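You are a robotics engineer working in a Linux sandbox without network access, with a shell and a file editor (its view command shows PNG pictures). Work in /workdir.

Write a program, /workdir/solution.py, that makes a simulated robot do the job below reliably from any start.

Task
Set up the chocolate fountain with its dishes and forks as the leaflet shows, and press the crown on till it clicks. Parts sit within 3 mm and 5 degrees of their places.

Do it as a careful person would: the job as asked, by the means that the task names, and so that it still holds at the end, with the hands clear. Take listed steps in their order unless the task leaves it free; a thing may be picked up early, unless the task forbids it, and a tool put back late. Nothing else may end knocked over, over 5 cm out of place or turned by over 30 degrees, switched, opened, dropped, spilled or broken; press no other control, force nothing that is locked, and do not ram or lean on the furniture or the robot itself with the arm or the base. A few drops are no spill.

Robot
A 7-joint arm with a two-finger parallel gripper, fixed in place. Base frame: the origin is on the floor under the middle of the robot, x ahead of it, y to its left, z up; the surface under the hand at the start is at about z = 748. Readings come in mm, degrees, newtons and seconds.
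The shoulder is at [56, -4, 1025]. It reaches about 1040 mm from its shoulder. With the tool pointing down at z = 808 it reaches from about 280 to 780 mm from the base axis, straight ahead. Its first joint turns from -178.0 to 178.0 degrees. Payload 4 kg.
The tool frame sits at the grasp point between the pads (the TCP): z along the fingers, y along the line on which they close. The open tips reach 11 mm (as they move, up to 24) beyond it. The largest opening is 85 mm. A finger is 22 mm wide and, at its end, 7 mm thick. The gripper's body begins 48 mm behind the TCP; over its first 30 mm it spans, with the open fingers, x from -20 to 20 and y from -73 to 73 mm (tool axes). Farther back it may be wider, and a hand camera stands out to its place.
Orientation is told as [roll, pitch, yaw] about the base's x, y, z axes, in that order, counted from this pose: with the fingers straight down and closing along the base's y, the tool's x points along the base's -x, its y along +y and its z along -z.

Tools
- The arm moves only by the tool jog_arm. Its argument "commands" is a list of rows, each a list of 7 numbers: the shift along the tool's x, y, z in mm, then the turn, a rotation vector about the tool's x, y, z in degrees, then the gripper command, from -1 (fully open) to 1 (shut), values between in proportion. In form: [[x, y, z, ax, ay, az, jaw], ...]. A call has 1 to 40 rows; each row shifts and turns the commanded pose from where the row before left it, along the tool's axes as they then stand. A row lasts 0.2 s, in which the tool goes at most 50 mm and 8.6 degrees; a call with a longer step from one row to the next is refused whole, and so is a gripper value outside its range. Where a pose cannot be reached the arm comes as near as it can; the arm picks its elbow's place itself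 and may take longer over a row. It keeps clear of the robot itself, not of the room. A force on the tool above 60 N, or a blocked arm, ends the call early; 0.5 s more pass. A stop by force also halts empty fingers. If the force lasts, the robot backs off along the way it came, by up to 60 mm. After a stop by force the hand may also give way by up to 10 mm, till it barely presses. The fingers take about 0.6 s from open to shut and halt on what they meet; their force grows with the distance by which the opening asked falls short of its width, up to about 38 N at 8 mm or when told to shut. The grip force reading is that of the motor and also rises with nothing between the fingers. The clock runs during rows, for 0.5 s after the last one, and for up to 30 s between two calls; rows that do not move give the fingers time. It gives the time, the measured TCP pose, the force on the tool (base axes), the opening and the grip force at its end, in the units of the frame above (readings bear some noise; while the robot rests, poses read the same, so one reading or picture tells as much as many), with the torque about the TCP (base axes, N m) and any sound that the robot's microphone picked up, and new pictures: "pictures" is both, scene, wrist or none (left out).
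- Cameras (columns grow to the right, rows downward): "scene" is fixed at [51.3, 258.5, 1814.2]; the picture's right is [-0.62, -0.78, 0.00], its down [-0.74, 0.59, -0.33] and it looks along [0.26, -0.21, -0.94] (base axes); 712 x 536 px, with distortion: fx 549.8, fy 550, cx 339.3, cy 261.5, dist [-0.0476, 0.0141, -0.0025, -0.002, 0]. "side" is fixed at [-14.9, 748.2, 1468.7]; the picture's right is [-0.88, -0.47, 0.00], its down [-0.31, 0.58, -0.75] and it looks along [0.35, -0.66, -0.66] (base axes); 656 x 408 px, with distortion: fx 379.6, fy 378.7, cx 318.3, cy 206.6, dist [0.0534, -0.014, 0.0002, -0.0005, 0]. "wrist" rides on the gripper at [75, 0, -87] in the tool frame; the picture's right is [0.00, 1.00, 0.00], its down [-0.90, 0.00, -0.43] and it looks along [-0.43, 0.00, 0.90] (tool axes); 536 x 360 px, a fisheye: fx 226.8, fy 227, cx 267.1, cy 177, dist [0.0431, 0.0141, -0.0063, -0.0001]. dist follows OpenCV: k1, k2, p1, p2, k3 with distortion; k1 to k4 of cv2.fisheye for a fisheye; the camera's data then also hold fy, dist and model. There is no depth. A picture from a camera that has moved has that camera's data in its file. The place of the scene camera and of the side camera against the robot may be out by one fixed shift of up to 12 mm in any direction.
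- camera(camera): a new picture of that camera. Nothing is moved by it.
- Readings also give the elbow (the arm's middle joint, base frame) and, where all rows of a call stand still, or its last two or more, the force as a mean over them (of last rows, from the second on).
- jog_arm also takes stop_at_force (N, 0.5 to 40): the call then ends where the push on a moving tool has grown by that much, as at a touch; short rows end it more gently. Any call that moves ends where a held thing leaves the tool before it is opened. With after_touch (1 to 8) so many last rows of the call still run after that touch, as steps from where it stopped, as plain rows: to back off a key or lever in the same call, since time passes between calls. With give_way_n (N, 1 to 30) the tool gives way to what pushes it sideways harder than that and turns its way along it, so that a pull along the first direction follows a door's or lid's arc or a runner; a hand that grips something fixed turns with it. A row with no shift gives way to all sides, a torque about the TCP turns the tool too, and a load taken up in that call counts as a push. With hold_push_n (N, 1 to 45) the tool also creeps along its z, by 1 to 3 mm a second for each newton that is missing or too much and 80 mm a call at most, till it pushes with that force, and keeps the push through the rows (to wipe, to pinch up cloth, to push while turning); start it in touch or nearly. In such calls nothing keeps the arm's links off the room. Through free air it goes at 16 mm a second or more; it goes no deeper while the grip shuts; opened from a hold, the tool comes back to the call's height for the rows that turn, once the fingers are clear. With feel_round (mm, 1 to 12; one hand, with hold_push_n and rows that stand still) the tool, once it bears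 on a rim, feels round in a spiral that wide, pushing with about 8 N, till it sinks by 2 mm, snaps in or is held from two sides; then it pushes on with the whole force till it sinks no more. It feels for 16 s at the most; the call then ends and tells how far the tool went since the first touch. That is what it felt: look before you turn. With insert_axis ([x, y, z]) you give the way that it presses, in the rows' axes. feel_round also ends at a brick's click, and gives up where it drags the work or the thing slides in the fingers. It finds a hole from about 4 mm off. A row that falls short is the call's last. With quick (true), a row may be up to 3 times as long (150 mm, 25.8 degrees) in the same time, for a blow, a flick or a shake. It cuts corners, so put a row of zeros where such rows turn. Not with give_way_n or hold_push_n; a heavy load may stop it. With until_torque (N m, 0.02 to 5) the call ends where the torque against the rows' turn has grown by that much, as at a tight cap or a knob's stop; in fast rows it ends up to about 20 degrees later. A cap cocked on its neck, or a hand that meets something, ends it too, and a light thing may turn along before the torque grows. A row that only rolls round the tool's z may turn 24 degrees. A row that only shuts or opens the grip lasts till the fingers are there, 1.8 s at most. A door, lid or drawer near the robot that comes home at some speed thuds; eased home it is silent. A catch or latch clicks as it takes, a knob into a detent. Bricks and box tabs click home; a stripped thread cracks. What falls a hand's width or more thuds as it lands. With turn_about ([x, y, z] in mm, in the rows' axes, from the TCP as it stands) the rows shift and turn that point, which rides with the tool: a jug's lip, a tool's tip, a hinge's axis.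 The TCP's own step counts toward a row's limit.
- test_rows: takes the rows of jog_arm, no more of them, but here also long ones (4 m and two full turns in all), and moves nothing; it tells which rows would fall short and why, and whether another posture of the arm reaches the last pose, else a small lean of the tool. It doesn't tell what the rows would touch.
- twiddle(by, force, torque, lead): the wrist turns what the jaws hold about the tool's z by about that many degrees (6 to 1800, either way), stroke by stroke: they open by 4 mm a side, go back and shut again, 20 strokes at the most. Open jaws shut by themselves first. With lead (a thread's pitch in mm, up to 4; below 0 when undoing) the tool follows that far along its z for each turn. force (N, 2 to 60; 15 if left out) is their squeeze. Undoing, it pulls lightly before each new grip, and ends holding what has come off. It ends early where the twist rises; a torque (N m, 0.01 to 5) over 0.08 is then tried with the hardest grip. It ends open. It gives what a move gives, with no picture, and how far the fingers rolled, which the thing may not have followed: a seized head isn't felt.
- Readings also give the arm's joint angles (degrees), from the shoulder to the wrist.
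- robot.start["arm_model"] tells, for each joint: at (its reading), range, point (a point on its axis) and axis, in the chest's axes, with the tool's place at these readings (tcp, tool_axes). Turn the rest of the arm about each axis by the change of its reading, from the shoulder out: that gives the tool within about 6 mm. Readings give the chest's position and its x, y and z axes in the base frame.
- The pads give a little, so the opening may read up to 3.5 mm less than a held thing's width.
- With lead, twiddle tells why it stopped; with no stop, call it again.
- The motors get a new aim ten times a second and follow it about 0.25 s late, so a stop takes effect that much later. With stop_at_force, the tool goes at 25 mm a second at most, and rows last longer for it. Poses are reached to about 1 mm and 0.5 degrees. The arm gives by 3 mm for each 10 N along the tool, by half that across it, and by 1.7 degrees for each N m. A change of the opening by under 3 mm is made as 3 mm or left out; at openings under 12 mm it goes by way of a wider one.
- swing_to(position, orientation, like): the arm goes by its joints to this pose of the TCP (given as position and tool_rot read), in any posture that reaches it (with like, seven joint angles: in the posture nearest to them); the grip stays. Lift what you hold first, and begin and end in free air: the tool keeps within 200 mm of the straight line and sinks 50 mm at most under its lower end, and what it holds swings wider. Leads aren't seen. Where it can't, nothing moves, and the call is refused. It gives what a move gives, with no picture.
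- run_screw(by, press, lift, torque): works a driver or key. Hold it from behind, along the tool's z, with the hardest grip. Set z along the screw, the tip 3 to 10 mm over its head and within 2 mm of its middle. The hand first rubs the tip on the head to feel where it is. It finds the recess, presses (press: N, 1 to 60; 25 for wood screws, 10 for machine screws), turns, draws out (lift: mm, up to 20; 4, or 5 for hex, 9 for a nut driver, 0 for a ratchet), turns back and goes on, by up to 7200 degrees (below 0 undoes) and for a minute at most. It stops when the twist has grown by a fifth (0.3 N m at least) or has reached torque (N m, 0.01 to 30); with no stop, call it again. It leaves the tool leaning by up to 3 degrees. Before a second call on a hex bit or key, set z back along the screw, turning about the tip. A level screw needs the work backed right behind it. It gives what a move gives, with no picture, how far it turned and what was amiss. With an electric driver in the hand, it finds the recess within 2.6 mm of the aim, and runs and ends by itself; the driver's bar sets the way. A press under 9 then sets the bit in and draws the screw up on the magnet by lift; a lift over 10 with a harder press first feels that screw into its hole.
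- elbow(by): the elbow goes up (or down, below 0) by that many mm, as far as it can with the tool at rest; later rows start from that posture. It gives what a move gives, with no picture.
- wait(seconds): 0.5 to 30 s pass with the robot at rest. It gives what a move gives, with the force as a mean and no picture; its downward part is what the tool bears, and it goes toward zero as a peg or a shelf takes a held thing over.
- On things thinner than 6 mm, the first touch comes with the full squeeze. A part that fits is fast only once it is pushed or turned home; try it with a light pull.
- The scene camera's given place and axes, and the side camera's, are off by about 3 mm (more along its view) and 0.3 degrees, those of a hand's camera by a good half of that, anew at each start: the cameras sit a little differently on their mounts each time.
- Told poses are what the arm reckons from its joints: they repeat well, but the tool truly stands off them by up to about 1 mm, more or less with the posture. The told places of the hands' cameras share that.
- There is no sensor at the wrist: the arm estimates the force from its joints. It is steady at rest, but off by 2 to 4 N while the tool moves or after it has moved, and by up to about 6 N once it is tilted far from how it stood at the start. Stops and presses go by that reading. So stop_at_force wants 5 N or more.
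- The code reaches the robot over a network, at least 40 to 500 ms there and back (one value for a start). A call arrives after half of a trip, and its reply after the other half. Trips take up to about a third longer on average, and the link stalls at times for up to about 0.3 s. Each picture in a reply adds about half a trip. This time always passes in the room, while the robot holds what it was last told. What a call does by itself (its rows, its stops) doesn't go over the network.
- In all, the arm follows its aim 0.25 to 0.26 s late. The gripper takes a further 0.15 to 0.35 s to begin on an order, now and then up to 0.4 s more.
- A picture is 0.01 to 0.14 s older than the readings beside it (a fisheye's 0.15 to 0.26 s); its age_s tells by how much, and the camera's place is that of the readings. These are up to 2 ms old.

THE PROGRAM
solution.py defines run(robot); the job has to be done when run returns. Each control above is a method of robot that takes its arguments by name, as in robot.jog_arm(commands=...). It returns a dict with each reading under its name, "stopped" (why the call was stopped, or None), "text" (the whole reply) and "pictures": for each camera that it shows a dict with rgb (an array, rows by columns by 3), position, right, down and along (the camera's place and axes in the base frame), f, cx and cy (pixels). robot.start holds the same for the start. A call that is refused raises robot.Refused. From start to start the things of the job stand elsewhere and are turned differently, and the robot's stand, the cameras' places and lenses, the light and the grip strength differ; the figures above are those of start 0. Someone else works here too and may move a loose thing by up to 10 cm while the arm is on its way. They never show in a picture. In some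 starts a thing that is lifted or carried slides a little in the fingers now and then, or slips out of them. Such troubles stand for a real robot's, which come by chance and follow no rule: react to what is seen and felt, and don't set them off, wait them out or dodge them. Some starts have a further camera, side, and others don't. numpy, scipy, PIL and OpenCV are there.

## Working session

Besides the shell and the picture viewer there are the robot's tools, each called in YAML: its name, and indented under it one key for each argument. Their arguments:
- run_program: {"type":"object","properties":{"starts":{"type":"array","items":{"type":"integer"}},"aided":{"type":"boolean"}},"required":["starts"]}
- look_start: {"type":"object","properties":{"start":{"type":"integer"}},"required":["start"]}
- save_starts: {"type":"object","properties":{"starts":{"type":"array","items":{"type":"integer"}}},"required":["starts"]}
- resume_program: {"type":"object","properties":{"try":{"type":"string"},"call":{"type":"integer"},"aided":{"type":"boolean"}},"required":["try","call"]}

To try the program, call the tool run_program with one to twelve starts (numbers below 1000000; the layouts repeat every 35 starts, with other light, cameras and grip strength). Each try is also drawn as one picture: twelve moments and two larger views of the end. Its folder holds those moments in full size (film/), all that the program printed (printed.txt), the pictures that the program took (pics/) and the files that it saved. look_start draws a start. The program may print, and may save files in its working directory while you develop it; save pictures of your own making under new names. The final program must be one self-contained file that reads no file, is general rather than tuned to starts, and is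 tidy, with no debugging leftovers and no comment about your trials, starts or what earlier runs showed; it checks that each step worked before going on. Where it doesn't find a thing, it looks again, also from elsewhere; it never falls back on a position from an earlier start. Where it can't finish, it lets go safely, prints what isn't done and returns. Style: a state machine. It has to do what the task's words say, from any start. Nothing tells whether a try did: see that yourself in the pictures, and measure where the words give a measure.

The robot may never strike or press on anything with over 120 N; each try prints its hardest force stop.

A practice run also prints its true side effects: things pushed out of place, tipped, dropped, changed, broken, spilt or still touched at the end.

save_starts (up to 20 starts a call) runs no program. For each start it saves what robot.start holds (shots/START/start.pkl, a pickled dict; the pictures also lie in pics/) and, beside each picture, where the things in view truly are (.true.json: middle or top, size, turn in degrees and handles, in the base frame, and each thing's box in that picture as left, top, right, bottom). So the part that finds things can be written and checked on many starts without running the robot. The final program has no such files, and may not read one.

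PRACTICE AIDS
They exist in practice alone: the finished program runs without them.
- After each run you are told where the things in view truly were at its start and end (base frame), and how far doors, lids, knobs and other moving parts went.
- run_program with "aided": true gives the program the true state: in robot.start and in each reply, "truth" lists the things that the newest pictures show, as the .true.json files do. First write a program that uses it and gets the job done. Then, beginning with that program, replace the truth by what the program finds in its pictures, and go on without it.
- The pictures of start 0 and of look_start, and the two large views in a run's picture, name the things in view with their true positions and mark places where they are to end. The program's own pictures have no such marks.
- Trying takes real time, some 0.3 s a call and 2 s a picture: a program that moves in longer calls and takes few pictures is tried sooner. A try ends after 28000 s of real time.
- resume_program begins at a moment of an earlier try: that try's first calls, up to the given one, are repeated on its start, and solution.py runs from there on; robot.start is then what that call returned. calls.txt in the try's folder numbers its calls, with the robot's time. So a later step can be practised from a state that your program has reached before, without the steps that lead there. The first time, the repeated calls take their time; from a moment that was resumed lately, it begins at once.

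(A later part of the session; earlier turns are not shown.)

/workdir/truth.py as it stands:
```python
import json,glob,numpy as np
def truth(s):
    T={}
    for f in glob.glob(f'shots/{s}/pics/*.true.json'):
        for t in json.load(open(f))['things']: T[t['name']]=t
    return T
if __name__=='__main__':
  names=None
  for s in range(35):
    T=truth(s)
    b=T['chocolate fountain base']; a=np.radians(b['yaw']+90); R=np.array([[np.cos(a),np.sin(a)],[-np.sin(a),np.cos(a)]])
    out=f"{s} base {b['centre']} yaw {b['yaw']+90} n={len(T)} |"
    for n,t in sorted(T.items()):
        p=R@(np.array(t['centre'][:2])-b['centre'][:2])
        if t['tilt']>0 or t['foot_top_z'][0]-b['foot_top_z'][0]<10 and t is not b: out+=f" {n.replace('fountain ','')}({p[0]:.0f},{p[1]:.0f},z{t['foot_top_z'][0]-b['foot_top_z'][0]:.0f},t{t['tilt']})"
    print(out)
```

View /workdir/v/m18.jpg

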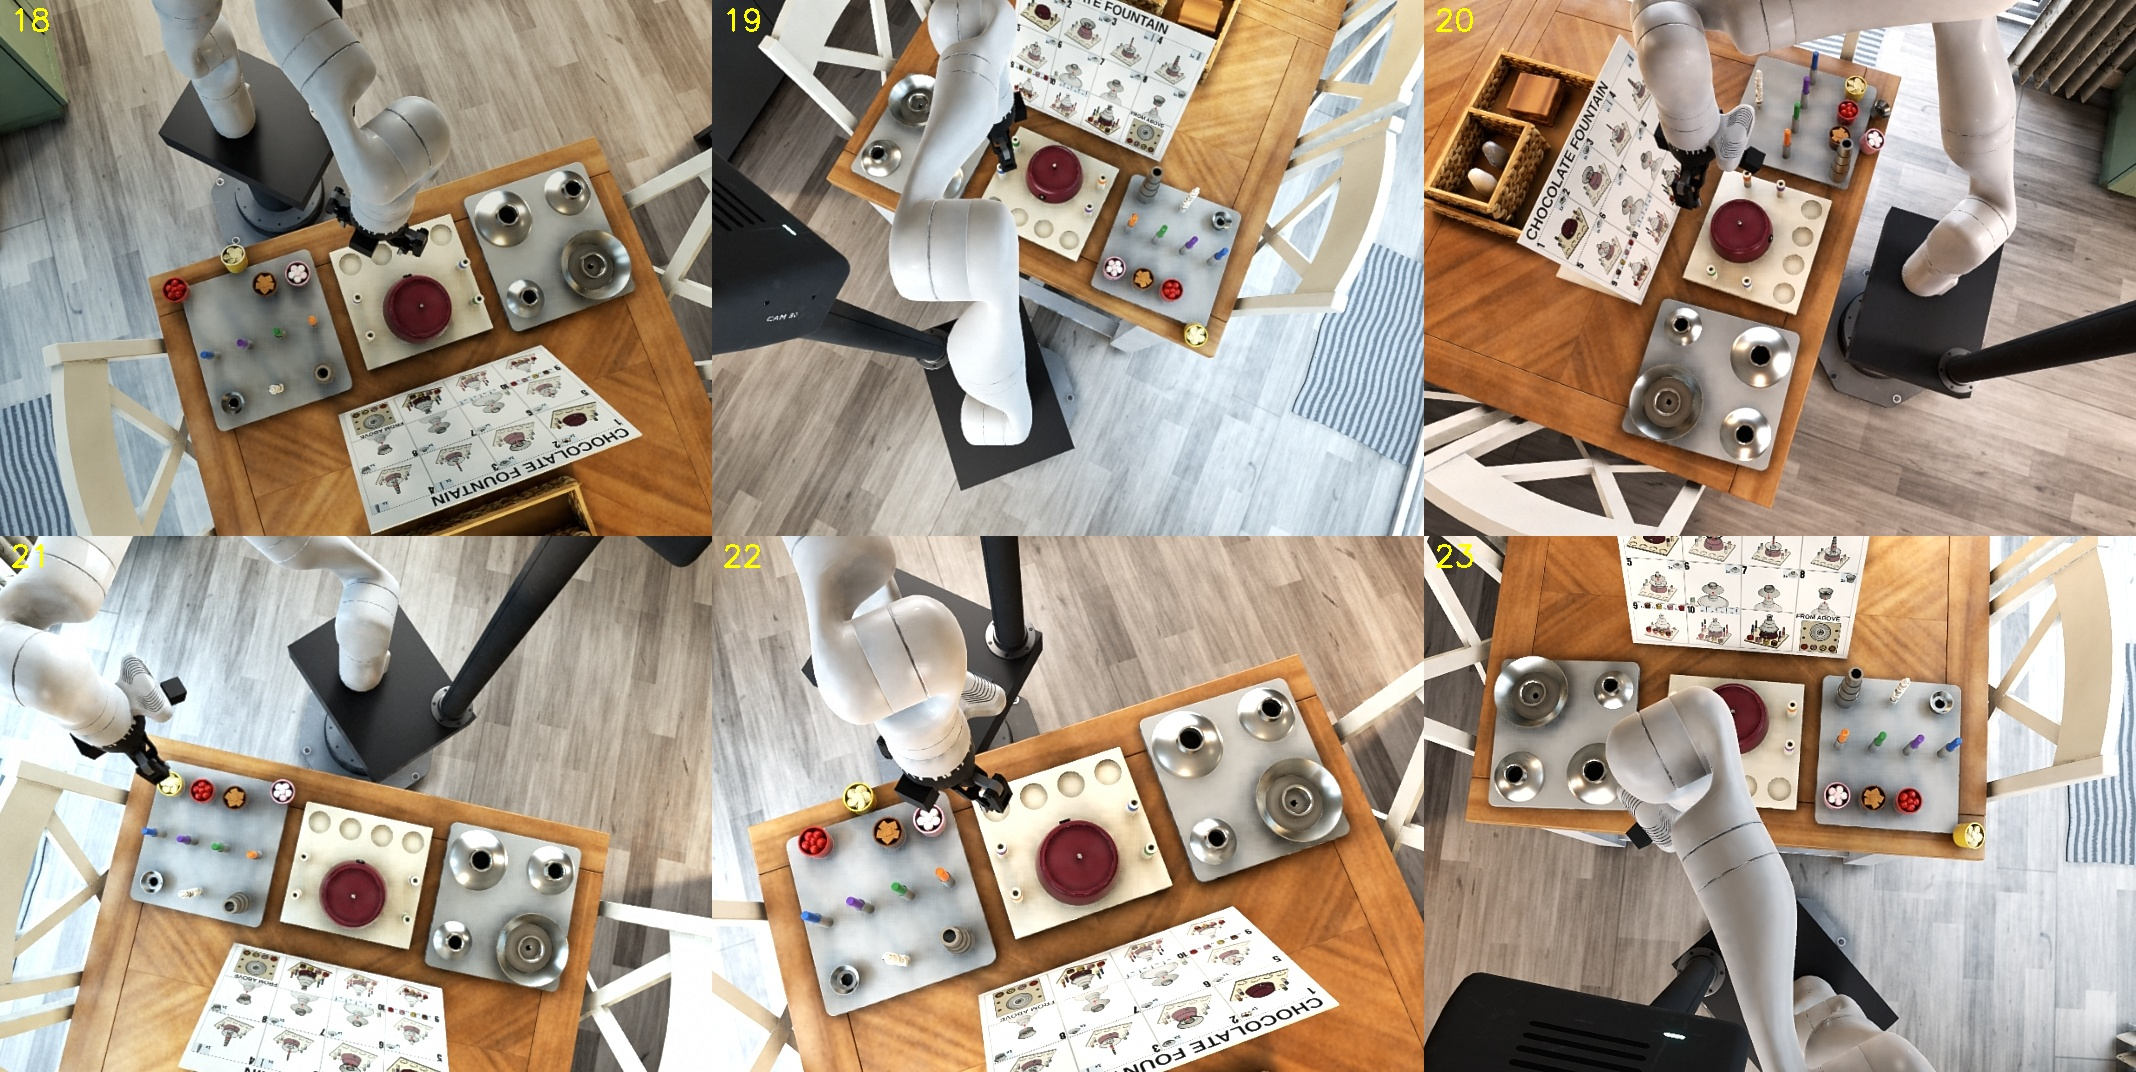

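View /workdir/v/m30.jpg

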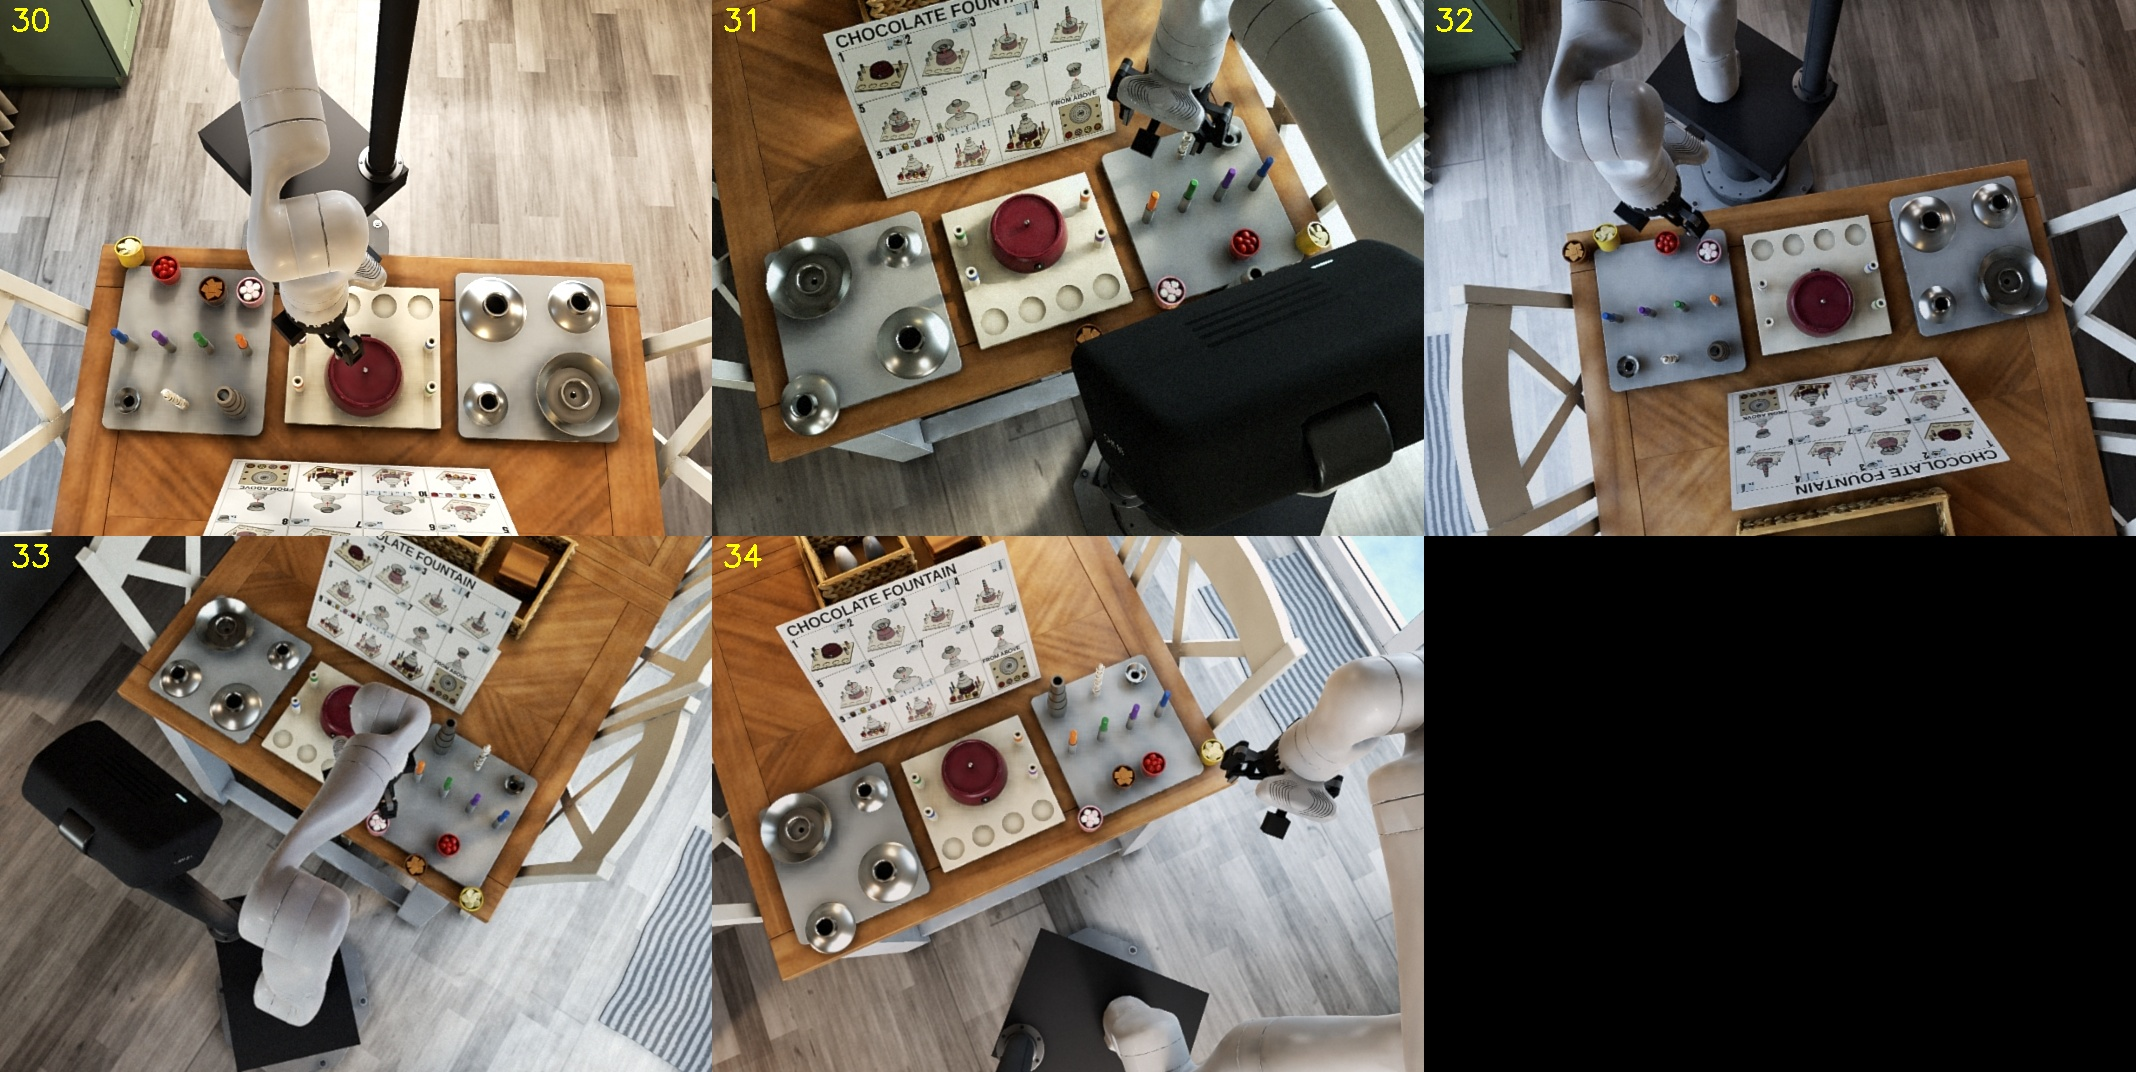

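```bash
cd /workdir; cat > t2.py <<'E'
from truth import *
from collections import defaultdict
D=defaultdict(list)
for s in range(35):
    T=truth(s)
    b=T['chocolate fountain base']; a=np.radians(b['yaw']+90); R=np.array([[np.cos(a),np.sin(a)],[-np.sin(a),np.cos(a)]])
    for n,t in sorted(T.items()):
        p=R@(np.array(t['centre'][:2])-b['centre'][:2])
        D[n].append(f"{p[0]:.0f},{p[1]:.0f},y{t['yaw']-b['yaw']:.0f}"+(f",t{t['tilt']}" if t['tilt'] else ''))
for n in D: print(n,T[n]['size'],T[n]['foot_top_z'],' '.join(D[n]),'\n')
E
python3 t2.py
```

```text
banana dish [48.0, 48.0, 41.0] [748.0, 789.0] -99,-405,y2 -95,-400,y0 -167,-339,y-92,t19 -166,-299,y5,t19 -95,-399,y0 -134,-478,y-104,t87 -162,-424,y96,t25 -127,-414,y1 -156,-450,y113,t21 -95,-400,y0 -144,-451,y115,t25 -148,-458,y63 -162,-435,y73,t25 -95,-399,y0 -123,-414,y-106 -116,-430,y48 -168,-333,y38,t19 -126,-477,y92,t87 -165,-310,y-75,t21 -164,-429,y212,t23 -95,-399,y0 -95,-400,y0 -168,-299,y170 -148,-453,y133,t24 -122,-414,y188 -167,-354,y60,t19 -95,-400,y0 -95,-399,y0 -95,-399,y0 -95,-399,y0 -165,-428,y-79,t21 -119,-453,y202,t23 -160,-399,y-7,t26 -170,-433,y209,t24 -117,-458,y-40 

blue dipping fork [13.0, 13.0, 102.0] [763.0, 865.0] 1,-402,y2 5,-400,y0 5,-400,y0 6,-399,y0 6,-399,y0 1,-402,y0 4,-399,y0 6,-399,y0 -6,-398,y-1 4,-399,y0 5,-400,y0 4,-399,y0 5,-398,y0 6,-399,y0 -4,-400,y0 5,-399,y0 4,-399,y0 6,-399,y0 6,-399,y0 3,-404,y3 5,-399,y0 4,-399,y0 6,-399,y0 5,-400,y0 5,-400,y0 5,-398,y0 5,-400,y0 6,-399,y0 6,-399,y0 6,-399,y0 6,-399,y0 4,-399,y0 5,-398,y0 -4,-401,y1 5,-398,y0 

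chocolate fountain base [260.0, 244.0, 76.0] [748.0, 824.0] 0,0,y0 0,0,y0 0,0,y0 0,0,y0 0,0,y0 0,0,y0 0,0,y0 0,0,y0 0,0,y0 0,0,y0 0,0,y0 0,0,y0 0,0,y0 0,0,y0 0,0,y0 0,0,y0 0,0,y0 0,0,y0 0,0,y0 0,0,y0 0,0,y0 0,0,y0 0,0,y0 0,0,y0 0,0,y0 0,0,y0 0,0,y0 0,0,y0 0,0,y0 0,0,y0 0,0,y0 0,0,y0 0,0,y0 0,0,y0 0,0,y0 

fountain basin [140.0, 136.0, 30.0] [760.0, 790.0] 58,358,y2 59,366,y2 70,360,y0 58,369,y3 69,380,y0 70,360,y0 59,354,y2 70,360,y0 61,348,y2 69,344,y0 64,363,y1 69,361,y0 64,349,y-4 70,360,y0 56,387,y4 57,384,y4 69,361,y0 70,360,y0 70,360,y0 66,372,y0 58,371,y3 69,361,y0 61,366,y-1 59,383,y3 62,367,y2 65,369,y-1 70,360,y0 59,353,y2 57,359,y3 70,360,y0 60,354,y0 69,361,y0 59,380,y2 70,360,y0 69,361,y0 

fountain crown [42.0, 42.0, 24.0] [760.0, 784.0] -167,-348,y15,t24 100,-390,y0 100,-390,y0 100,-390,y0 101,-390,y0 96,-393,y0 99,-390,y0 100,-390,y0 89,-390,y-1 -124,-470,y196 100,-390,y0 100,-390,y0 -168,-257,y-80 100,-390,y0 91,-390,y0 100,-390,y0 100,-390,y0 101,-390,y0 100,-390,y0 97,-390,y3 -162,-372,y255,t25 100,-390,y0 100,-390,y0 100,-390,y0 100,-390,y0 100,-390,y0 100,-390,y0 101,-390,y0 100,-390,y0 101,-390,y0 100,-390,y0 100,-390,y0 100,-390,y0 92,-390,y1 100,-390,y0 

fountain tower [41.0, 39.0, 136.0] [760.0, 896.0] 90,-210,y2 100,-211,y0 100,-210,y0 100,-209,y0 100,-209,y0 97,-213,y0 100,-210,y0 100,-211,y0 92,-211,y-1 100,-210,y0 100,-210,y0 100,-210,y0 -164,-124,y100 100,-209,y0 90,-210,y0 100,-210,y0 100,-210,y0 100,-209,y0 100,-210,y0 86,-211,y3 -116,-193,y-49 100,-210,y0 100,-209,y0 100,-211,y0 100,-210,y0 100,-210,y0 100,-211,y0 100,-209,y0 100,-210,y0 100,-209,y0 100,-209,y0 -169,-292,y-128 100,-209,y0 90,-211,y1 100,-210,y0 

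fudge dish [48.0, 48.0, 41.0] [760.0, 801.0] -103,-273,y2 -166,-397,y-18,t19 -166,-179,y-124,t20 -95,-267,y0 -94,-267,y0 -98,-269,y0 -126,-264,y207 -95,-267,y0 -137,-288,y-123 -95,-267,y0 -95,-267,y0 -95,-267,y0 -95,-267,y0 -95,-267,y0 -105,-269,y0 -95,-267,y0 -95,-267,y0 -94,-267,y0 -95,-267,y0 -105,-279,y3 -95,-267,y0 -95,-267,y0 -95,-267,y0 -95,-267,y0 -167,-342,y173,t19 -130,-433,y46 -95,-267,y0 -148,-467,y20 -95,-267,y0 -161,-453,y-77 -95,-267,y0 -164,-38,y93 -141,-466,y8 -172,-301,y-89,t23 -95,-267,y0 

green dipping fork [13.0, 13.0, 102.0] [763.0, 865.0] -3,-270,y2 5,-268,y0 6,-267,y0 5,-267,y0 5,-267,y0 1,-270,y0 4,-267,y0 6,-267,y0 -4,-265,y-1 4,-267,y0 5,-267,y0 5,-267,y0 5,-267,y0 5,-267,y0 -4,-267,y0 5,-267,y0 5,-267,y0 6,-267,y0 5,-267,y0 -5,-272,y3 5,-267,y0 4,-267,y0 5,-267,y0 5,-268,y0 5,-268,y0 5,-267,y0 6,-267,y0 5,-267,y0 5,-267,y0 6,-267,y0 5,-267,y0 5,-267,y0 5,-267,y0 -4,-269,y1 5,-267,y0 

large fountain tier [120.0, 114.0, 33.0] [760.0, 793.0] -85,222,y2 -84,230,y2 -78,230,y0 -83,231,y3 -79,250,y0 -78,231,y0 -86,220,y2 -78,230,y0 -83,214,y2 -79,214,y0 -81,229,y1 -78,230,y0 -92,229,y-4 -78,231,y0 -82,246,y4 -82,245,y4 -78,230,y0 -78,231,y0 -78,230,y0 -82,243,y0 -82,232,y3 -78,230,y0 -89,239,y-1 -83,245,y3 -81,231,y2 -84,241,y-1 -78,229,y0 -84,217,y2 -83,221,y3 -78,231,y0 -88,225,y0 -78,230,y0 -84,247,y2 -78,231,y0 -78,231,y0 

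marshmallow dish [48.0, 48.0, 41.0] [760.0, 801.0] -105,-207,y2 -115,-199,y0 -165,-436,y15,t21 -168,-214,y79,t19 -115,-185,y106 -98,-204,y0 -165,-176,y-123,t21 -165,-181,y-127,t21 -103,-197,y-1 -95,-202,y0 -115,-197,y71 -95,-200,y0 -95,-201,y0 -165,-364,y10,t21 -105,-202,y0 -164,-222,y-5,t21 -95,-202,y0 -139,-183,y-32 -95,-201,y0 -109,-212,y3 -165,-286,y79,t21 -127,-178,y-38 -95,-201,y0 -95,-202,y0 -111,-177,y-77 -119,-180,y-14 -95,-202,y0 -127,-180,y173 -124,-194,y-14 -159,-224,y-107,t26 -95,-201,y0 -134,-186,y181 -95,-201,y0 -142,-186,y-71 -144,-171,y92 

middle fountain tier [98.0, 93.0, 30.0] [760.0, 790.0] -146,392,y118,t8 -100,378,y2 -135,411,y171,t11 -141,442,y10,t9 -129,457,y11,t9 -88,378,y0 -139,352,y15 -88,378,y0 -98,362,y2 -90,361,y0 -94,377,y1 -138,429,y-26,t9 -93,377,y-4 -125,421,y81,t10 -103,392,y4 -143,368,y105 -120,352,y91 -136,438,y205,t9 -88,378,y0 -91,391,y0 -101,380,y3 -88,378,y0 -97,387,y-1 -100,392,y3 -147,369,y61 -136,405,y-107,t2 -141,432,y49,t9 -146,431,y-57,t9 -101,368,y3 -137,383,y37 -98,372,y0 -127,412,y185,t11 -98,394,y2 -88,378,y0 -133,369,y-60 

orange dipping fork [13.0, 13.0, 102.0] [763.0, 865.0] -6,-204,y2 5,-202,y0 5,-202,y0 6,-201,y0 6,-201,y0 1,-204,y0 4,-201,y0 5,-202,y0 -3,-199,y-1 4,-201,y0 5,-202,y0 4,-201,y0 5,-200,y0 6,-201,y0 -5,-202,y0 5,-201,y0 4,-201,y0 6,-201,y0 6,-201,y0 -9,-207,y3 5,-201,y0 4,-201,y0 6,-201,y0 5,-202,y0 5,-202,y0 5,-200,y0 5,-202,y0 6,-201,y0 6,-201,y0 6,-201,y0 6,-201,y0 4,-201,y0 5,-200,y0 -5,-203,y1 5,-200,y0 

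purple dipping fork [13.0, 13.0, 102.0] [763.0, 865.0] -1,-336,y2 5,-333,y0 5,-333,y0 5,-333,y0 6,-332,y0 1,-337,y0 5,-333,y0 5,-333,y0 -5,-332,y-1 5,-333,y0 5,-333,y0 5,-333,y0 5,-333,y0 6,-332,y0 -4,-334,y0 5,-333,y0 5,-333,y0 6,-332,y0 5,-333,y0 -1,-338,y3 5,-333,y0 5,-333,y0 6,-332,y0 5,-333,y0 5,-333,y0 5,-333,y0 5,-333,y0 6,-332,y0 5,-333,y0 6,-332,y0 6,-332,y0 5,-333,y0 6,-332,y0 -4,-334,y1 5,-333,y0 

small fountain tier [76.0, 72.0, 27.0] [760.0, 787.0] 82,211,y2 83,218,y2 88,212,y0 84,223,y3 87,233,y0 88,211,y0 81,206,y2 88,211,y0 83,201,y2 87,197,y0 85,215,y1 88,212,y0 72,201,y-4 88,212,y0 85,240,y4 85,237,y4 88,212,y0 88,213,y0 88,212,y0 83,223,y0 85,224,y3 88,212,y0 77,218,y-1 84,235,y3 86,220,y2 81,221,y-1 88,211,y0 82,205,y2 83,212,y3 88,213,y0 78,206,y0 88,212,y0 82,233,y2 88,213,y0 88,212,y0 

spiral auger [16.0, 16.0, 130.0] [760.0, 890.0] 93,-300,y2 100,-301,y0 100,-301,y0 100,-300,y0 100,-300,y0 97,-303,y0 100,-301,y0 100,-300,y0 91,-300,y-1 100,-301,y0 100,-301,y0 100,-299,y0 100,-300,y0 100,-300,y0 91,-300,y0 100,-300,y0 99,-300,y0 100,-300,y0 100,-300,y0 92,-300,y3 100,-300,y0 100,-301,y0 100,-300,y0 100,-301,y0 100,-301,y0 100,-300,y0 100,-301,y0 100,-300,y0 100,-300,y0 100,-300,y0 100,-300,y0 99,-300,y0 100,-300,y0 91,-301,y1 100,-299,y0 

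strawberry dish [48.0, 48.0, 41.0] [760.0, 801.0] -101,-339,y2 -139,-286,y169 -95,-333,y0 -125,-453,y190,t22 -167,-304,y127 -98,-336,y0 -161,-362,y-94,t25 -95,-334,y0 -144,-368,y181 -95,-333,y0 -95,-333,y0 -123,-332,y189 -95,-332,y0 -138,-177,y155 -104,-334,y0 -95,-333,y0 -120,-421,y49 -166,-313,y-16,t19 -138,-433,y184 -101,-344,y3 -95,-333,y0 -95,-333,y0 -117,-381,y-62 -95,-334,y0 -135,-254,y65 -95,-332,y0 -95,-334,y0 -95,-332,y0 -167,-327,y175,t19 -163,-350,y96,t21 -130,-354,y81 -95,-333,y0 -126,-280,y-55 -104,-336,y1 -95,-332,y0 
```

```bash
cd /workdir; mkdir -p dev; cat > dev/core0.py <<'E'
import numpy as np, cv2, pickle, os, time
from scipy.spatial.transform import Rotation as Rot
R0=np.diag([-1.,1.,-1.])
def rot_of(rpy): return Rot.from_euler('xyz',rpy,degrees=True).as_matrix()@R0
def rpy_of(R): return Rot.from_matrix(R@R0).as_euler('xyz',degrees=True)
def Rz(a): return Rot.from_euler('z',a,degrees=True).as_matrix()
class Arm:
    def __init__(s,robot):
        s.r=robot; s.take(robot.start); s.jaw=-1.; s.log=[]
    def take(s,d):
        s.d=d; s.p=np.array(d['position'],float); s.R=rot_of(d['tool_rot']); return d
    def rows(s,p,R,step=40,turn=8):
        dp=np.array(p,float)-s.p; rv=Rot.from_matrix(s.R.T@R).as_rotvec()
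        n=max(1,int(np.ceil(max(np.linalg.norm(dp)/step,np.degrees(np.linalg.norm(rv))/turn))))
        out=[]
        for i in range(n):
            Ri=s.R@Rot.from_rotvec(rv*i/n).as_matrix()
            out.append([*(Ri.T@dp/n),*np.degrees(rv/n),s.jaw])
        return [[float(x) for x in r] for r in out]
    def move(s,p,R=None,pics='none',step=40,**k):
        R=s.R if R is None else R
        rows=s.rows(p,R,step)
        while len(rows)>38:
            s.take(s.r.jog_arm(commands=rows[:38],pictures='none')); rows=s.rows(p,R,step)
        d=s.take(s.r.jog_arm(commands=rows+([] if k else [[0,0,0,0,0,0,s.jaw]]),pictures=pics,**k))
        print('move',np.round(p,1),'->',d['position'],d['tool_rot'],'F',d['force'],'stop',d['stopped'],'t',d['time'],'J',d['joint angles'])
        s.log.append(d); return d
    def grip(s,w,pics='none'):
        s.jaw=1-2*w/85
        d=s.take(s.r.jog_arm(commands=[[0,0,0,0,0,0,s.jaw]]*3,pictures=pics)); print('grip',w,d['opening'],d['gripper_force'],d['force'],d['time']); s.log.append(d); return d
    def save(s): pickle.dump(s.log,open('log.pkl','wb'))
E
cat dev/core0.py > solution.py; cat >> solution.py <<'E'
def run(robot):
    a=Arm(robot)
    print(robot.start['truth'] if 'truth' in robot.start else None)
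    print(os.getcwd(), dir(robot))
    a.move([400,38,1100],rot_of([0,0,0]),'wrist')
    print(a.d['text'])
    a.move([560,120,1000],rot_of([0,-15,0]),'wrist')
    a.move([560,-20,1000],rot_of([0,-15,0]),'wrist')
    a.move([620,-60,880],rot_of([0,-15,0]),'wrist')
    a.move([620,50,880],rot_of([0,-15,0]),'wrist')
    a.move([620,160,880],rot_of([0,-15,0]),'wrist')
    a.move([440,38,900],rot_of([0,0,0]),'wrist')
    a.move([440,38,1000],rot_of([0,0,0]),'wrist')
    a.move([470,396,900],rot_of([0,0,0]),'wrist')
    a.move([470,396,840],rot_of([0,0,0]),'wrist')
    a.move([327,260,840],rot_of([0,0,0]),'wrist')
    a.move([327,260,1000],rot_of([0,0,0]),'wrist')
    a.move([450,-215,960],rot_of([0,0,0]),'wrist')
    a.move([310,-270,860],rot_of([0,0,0]),'wrist')
    a.save()
E
```

```text
(no output)
```

run_program:
  starts: [0]
  aided: true

```text
start 0: the program ran to its end; ended at 32 s after 14 calls; force stops 0; side effects: none; picture: runs/003_start0/film.png
truly, at the start (base frame, mm): chocolate fountain base middle [412.0, 38.0, 786.0], turned -90.0 degrees; fountain basin middle [470.0, 396.0, 775.0], turned -88.0 degrees; spiral auger middle [505.0, -262.0, 825.0], turned -88.0 degrees; fountain tower middle [502.0, -172.0, 828.0], turned -88.0 degrees; large fountain tier middle [327.0, 260.0, 776.0], turned -88.0 degrees; middle fountain tier middle [266.0, 430.0, 773.0], turned 28.0 degrees; small fountain tier middle [494.0, 249.0, 773.0], turned -88.0 degrees; strawberry dish middle [311.0, -301.0, 780.0], turned -88.0 degrees; marshmallow dish middle [307.0, -169.0, 780.0], turned -88.0 degrees; banana dish middle [313.0, -367.0, 780.0], turned -88.0 degrees; fudge dish middle [309.0, -235.0, 780.0], turned -88.0 degrees; blue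 dipping fork middle [413.0, -364.0, 814.0], turned -88.0 degrees; green dipping fork middle [409.0, -232.0, 814.0], turned -88.0 degrees; orange dipping fork middle [406.0, -166.0, 814.0], turned -88.0 degrees; purple dipping fork middle [411.0, -298.0, 814.0], turned -88.0 degrees; fountain crown middle [245.0, -310.0, 766.0], turned -75.0 degrees
truly, at the end (base frame, mm): chocolate fountain base middle [412.0, 38.0, 786.0], turned -90.0 degrees; fountain basin middle [470.0, 396.0, 775.0], turned -88.0 degrees; spiral auger middle [505.0, -262.0, 825.0], turned -88.0 degrees; fountain tower middle [502.0, -172.0, 828.0], turned -88.0 degrees; large fountain tier middle [327.0, 260.0, 776.0], turned -88.0 degrees; middle fountain tier middle [266.0, 430.0, 773.0], turned 28.0 degrees; small fountain tier middle [494.0, 249.0, 773.0], turned -88.0 degrees; strawberry dish middle [311.0, -301.0, 780.0], turned -88.0 degrees; marshmallow dish middle [307.0, -169.0, 780.0], turned -88.0 degrees; banana dish middle [313.0, -367.0, 780.0], turned -88.0 degrees; fudge dish middle [309.0, -235.0, 780.0], turned -88.0 degrees; blue dipping fork middle [413.0, -364.0, 814.0], turned -88.0 degrees; green dipping fork middle [409.0, -232.0, 814.0], turned -88.0 degrees; orange dipping fork middle [406.0, -166.0, 814.0], turned -88.0 degrees; purple dipping fork middle [411.0, -298.0, 814.0], turned -88.0 degrees; fountain crown middle [245.0, -310.0, 766.0], turned -75.0 degrees
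', 'start']
move [ 400   38 1100] -> [399.6, 39.4, 1099.9] [-0.1, 0.0, 0.0] F [0.0, -1.8, 0.2] stop None t 5.3 J [74.9, 28.4, 105.6, 94.1, -27.3, 93.6, -149.3]
time: 5.3
position: [399.6, 39.4, 1099.9]
tool_rot: [-0.1, 0.0, 0.0]
force: [0.0, -1.8, 0.2]
ft_torque: [0.23, -0.07, 0.29]
opening: 85.0
gripper_force: 0.0
joint angles: [74.9, 28.4, 105.6, 94.1, -27.3, 93.6, -149.3]
elbow: [126.0, 194.9, 1391.9]
joints allow a turn about the tool's z of: [50.0, -350.0]
chest position: [0.1, -0.1, 1024.8]
chest axes: [[1.0, 0.0001, 0.0], [-0.0001, 1.0, 0.0], [0.0, 0.0, 1.0]]
move [ 560  120 1000] -> [560.2, 119.1, 999.6] [-0.2, -14.9, -0.1] F [-0.5, -1.0, 0.3] stop None t 7.5 J [63.8, 43.3, 87.7, 93.7, -50.3, 72.4, -151.8]
move [ 560  -20 1000] -> [560.4, -19.7, 999.4] [0.3, -15.2, 0.2] F [-0.6, -1.1, -0.9] stop None t 9.3 J [46.9, 38.1, 84.3, 97.1, -49.7, 70.2, -134.0]
move [620 -60 880] -> [619.8, -60.9, 879.8] [0.2, -14.8, -0.3] F [0.2, 0.5, 0.1] stop None t 11.1 J [31.2, 51.0, 70.0, 95.4, -63.5, 62.3, -124.9]
move [620  50 880] -> [619.0, 51.3, 880.3] [-0.1, -15.3, 0.2] F [1.0, -0.3, -1.5] stop None t 12.7 J [45.6, 51.9, 72.3, 96.3, -62.8, 60.6, -137.1]
move [620 160 880] -> [620.8, 159.6, 879.7] [-0.3, -14.7, 0.1] F [0.3, -0.5, -0.9] stop None t 14.4 J [56.0, 55.6, 73.7, 90.2, -61.2, 63.2, -152.7]
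move [440  38 900] -> [439.4, 37.4, 898.9] [0.4, -0.3, 0.1] F [-0.1, 0.3, 0.2] stop None t 16.6 J [56.4, 41.7, 81.4, 113.4, -46.0, 67.2, -136.0]
move [ 440   38 1000] -> [440.5, 38.2, 999.6] [-0.1, 0.0, 0.0] F [0.3, -0.8, -1.4] stop None t 18.2 J [62.4, 34.9, 90.6, 102.3, -35.4, 80.2, -144.8]
move [470 396 900] -> [469.2, 375.3, 905.7] [-0.2, 0.4, 0.0] F [0.3, -0.2, 0.1] stop None t 21.4 J [74.2, 81.5, 115.1, 76.0, -87.1, 116.7, -175.5]
move [470 396 840] -> [469.0, 377.4, 895.3] [0.3, 0.1, 0.0] F [-0.3, 0.6, 0.5] stop None t 22.3 J [74.2, 83.6, 116.6, 77.3, -89.6, 117.4, -175.3]
move [327 260 840] -> [326.5, 259.5, 840.4] [0.1, -0.2, 0.1] F [-0.4, -0.2, -1.0] stop None t 24.3 J [93.2, 75.7, 105.5, 119.2, -70.0, 96.0, -150.8]
move [ 327  260 1000] -> [327.8, 260.8, 999.7] [-0.3, 0.0, 0.0] F [0.0, -0.2, -0.9] stop None t 26.1 J [94.8, 60.4, 117.4, 103.4, -53.1, 105.9, -158.6]
move [ 450 -215  960] -> [450.2, -214.9, 960.3] [-0.2, 0.1, 0.0] F [1.6, -0.2, -0.8] stop None t 29.7 J [17.8, 46.3, 86.1, 95.5, -46.4, 83.2, -106.5]
move [ 310 -270  860] -> [310.0, -270.0, 859.9] [0.0, 0.0, 0.1] F [0.7, 0.0, -0.5] stop None t 31.6 J [2.7, 45.8, 79.8, 118.5, -51.9, 63.7, -77.5]
```

```bash
cd /workdir; ls -R runs/003_start0 | head -70; cat runs/003_start0/calls.txt | cut -c1-200; head -c 1500 runs/003_start0/printed.txt | tail -c 600; grep -o "/[a-z].*'start'\]" runs/003_start0/printed.txt | tail -c 1200
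cat > mont.py <<'E'
import sys,cv2,numpy as np
# usage: mont.py out scale cols files...
out,sc,cols=sys.argv[1],float(sys.argv[2]),int(sys.argv[3])
ims=[]
for f in sys.argv[4:]:
    im=cv2.resize(cv2.imread(f),None,fx=sc,fy=sc,interpolation=cv2.INTER_CUBIC)
    cv2.putText(im,f.split('/')[-1][:-4],(5,20),0,0.6,(0,255,255),2); ims.append(im)
h=max(i.shape[0] for i in ims); w=max(i.shape[1] for i in ims)
ims=[cv2.copyMakeBorder(i,0,h-i.shape[0],0,w-i.shape[1],0) for i in ims]
while len(ims)%cols: ims.append(ims[0]*0)
cv2.imwrite(out,np.vstack([np.hstack(ims[i:i+cols]) for i in range(0,len(ims),cols)]),[1,90])
E
f=(runs/003_start0/pics/*wrist.png); echo ${f[@]}; python3 mont.py v/a.jpg 2 2 ${f[@]:2:4}; python3 mont.py v/b.jpg 2 2 ${f[@]:6:4};  python3 mont.py v/c.jpg 2 2 ${f[@]:10:4}
```

```text
runs/003_start0:
calls.txt
film
film.png
log.pkl
pics
printed.txt
solution.py

runs/003_start0/film:
00_0s.png
01_5s.png
02_5s.png
03_11s.png
04_11s.png
05_17s.png
06_17s.png
07_22s.png
08_22s.png
09_30s.png
10_30s.png
11_32s.png

runs/003_start0/pics:
000_scene.json
000_scene.png
000_side.json
000_side.png
000_wrist.json
000_wrist.png
001_wrist.json
001_wrist.png
003_wrist.json
003_wrist.png
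004_wrist.json
004_wrist.png
005_wrist.json
005_wrist.png
007_wrist.json
007_wrist.png
008_wrist.json
008_wrist.png
009_wrist.json
009_wrist.png
011_wrist.json
011_wrist.png
012_wrist.json
012_wrist.png
013_wrist.json
013_wrist.png
015_wrist.json
015_wrist.png
016_wrist.json
016_wrist.png
017_wrist.json
017_wrist.png
019_wrist.json
019_wrist.png
1 5.3 s jog_arm
2 7.5 s jog_arm
3 9.3 s jog_arm
4 11.1 s jog_arm
5 12.7 s jog_arm
6 14.4 s jog_arm
7 16.6 s jog_arm
8 18.2 s jog_arm
9 21.4 s jog_arm
10 22.3 s jog_arm
11 24.3 s jog_arm
12 26.1 s jog_arm
13 29.7 s jog_arm
14 31.6 s jog_arm
'small fountain tier', 'centre': [494.0, 249.0, 773.0], 'size': [76.0, 72.0, 27.0], 'yaw': -88.0, 'tilt': 0, 'foot_top_z': [760.0, 787.0]}, {'name': 'strawberry dish', 'centre': [311.0, -301.0, 780.0], 'size': [48.0, 48.0, 41.0], 'yaw': -88.0, 'tilt': 0, 'foot_top_z': [760.0, 801.0]}, {'name': 'marshmallow dish', 'centre': [307.0, -169.0, 780.0], 'size': [48.0, 48.0, 41.0], 'yaw': -88.0, 'tilt': 0, 'foot_top_z': [760.0, 801.0]}, {'name': 'banana dish', 'centre': [313.0, -367.0, 780.0], 'size': [48.0, 48.0, 41.0], 'yaw': -88.0, 'tilt': 0, 'foot_top_z': [760.0, 801.0]}, {'name': 'fudge dish', 'c/workdir/runs/003_start0 ['Refused', '__class__', '__delattr__', '__dict__', '__dir__', '__doc__', '__eq__', '__firstlineno__', '__format__', '__ge__', '__getattr__', '__getattribute__', '__getstate__', '__gt__', '__hash__', '__init__', '__init_subclass__', '__le__', '__lt__', '__module__', '__ne__', '__new__', '__reduce__', '__reduce_ex__', '__repr__', '__setattr__', '__sizeof__', '__static_attributes__', '__str__', '__subclasshook__', '__weakref__', '_answer', '_n', 'start']
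runs/003_start0/pics/000_wrist.png runs/003_start0/pics/001_wrist.png runs/003_start0/pics/003_wrist.png runs/003_start0/pics/004_wrist.png runs/003_start0/pics/005_wrist.png runs/003_start0/pics/007_wrist.png runs/003_start0/pics/008_wrist.png runs/003_start0/pics/009_wrist.png runs/003_start0/pics/011_wrist.png runs/003_start0/pics/012_wrist.png runs/003_start0/pics/013_wrist.png runs/003_start0/pics/015_wrist.png runs/003_start0/pics/016_wrist.png runs/003_start0/pics/017_wrist.png runs/003_start0/pics/019_wrist.png
```

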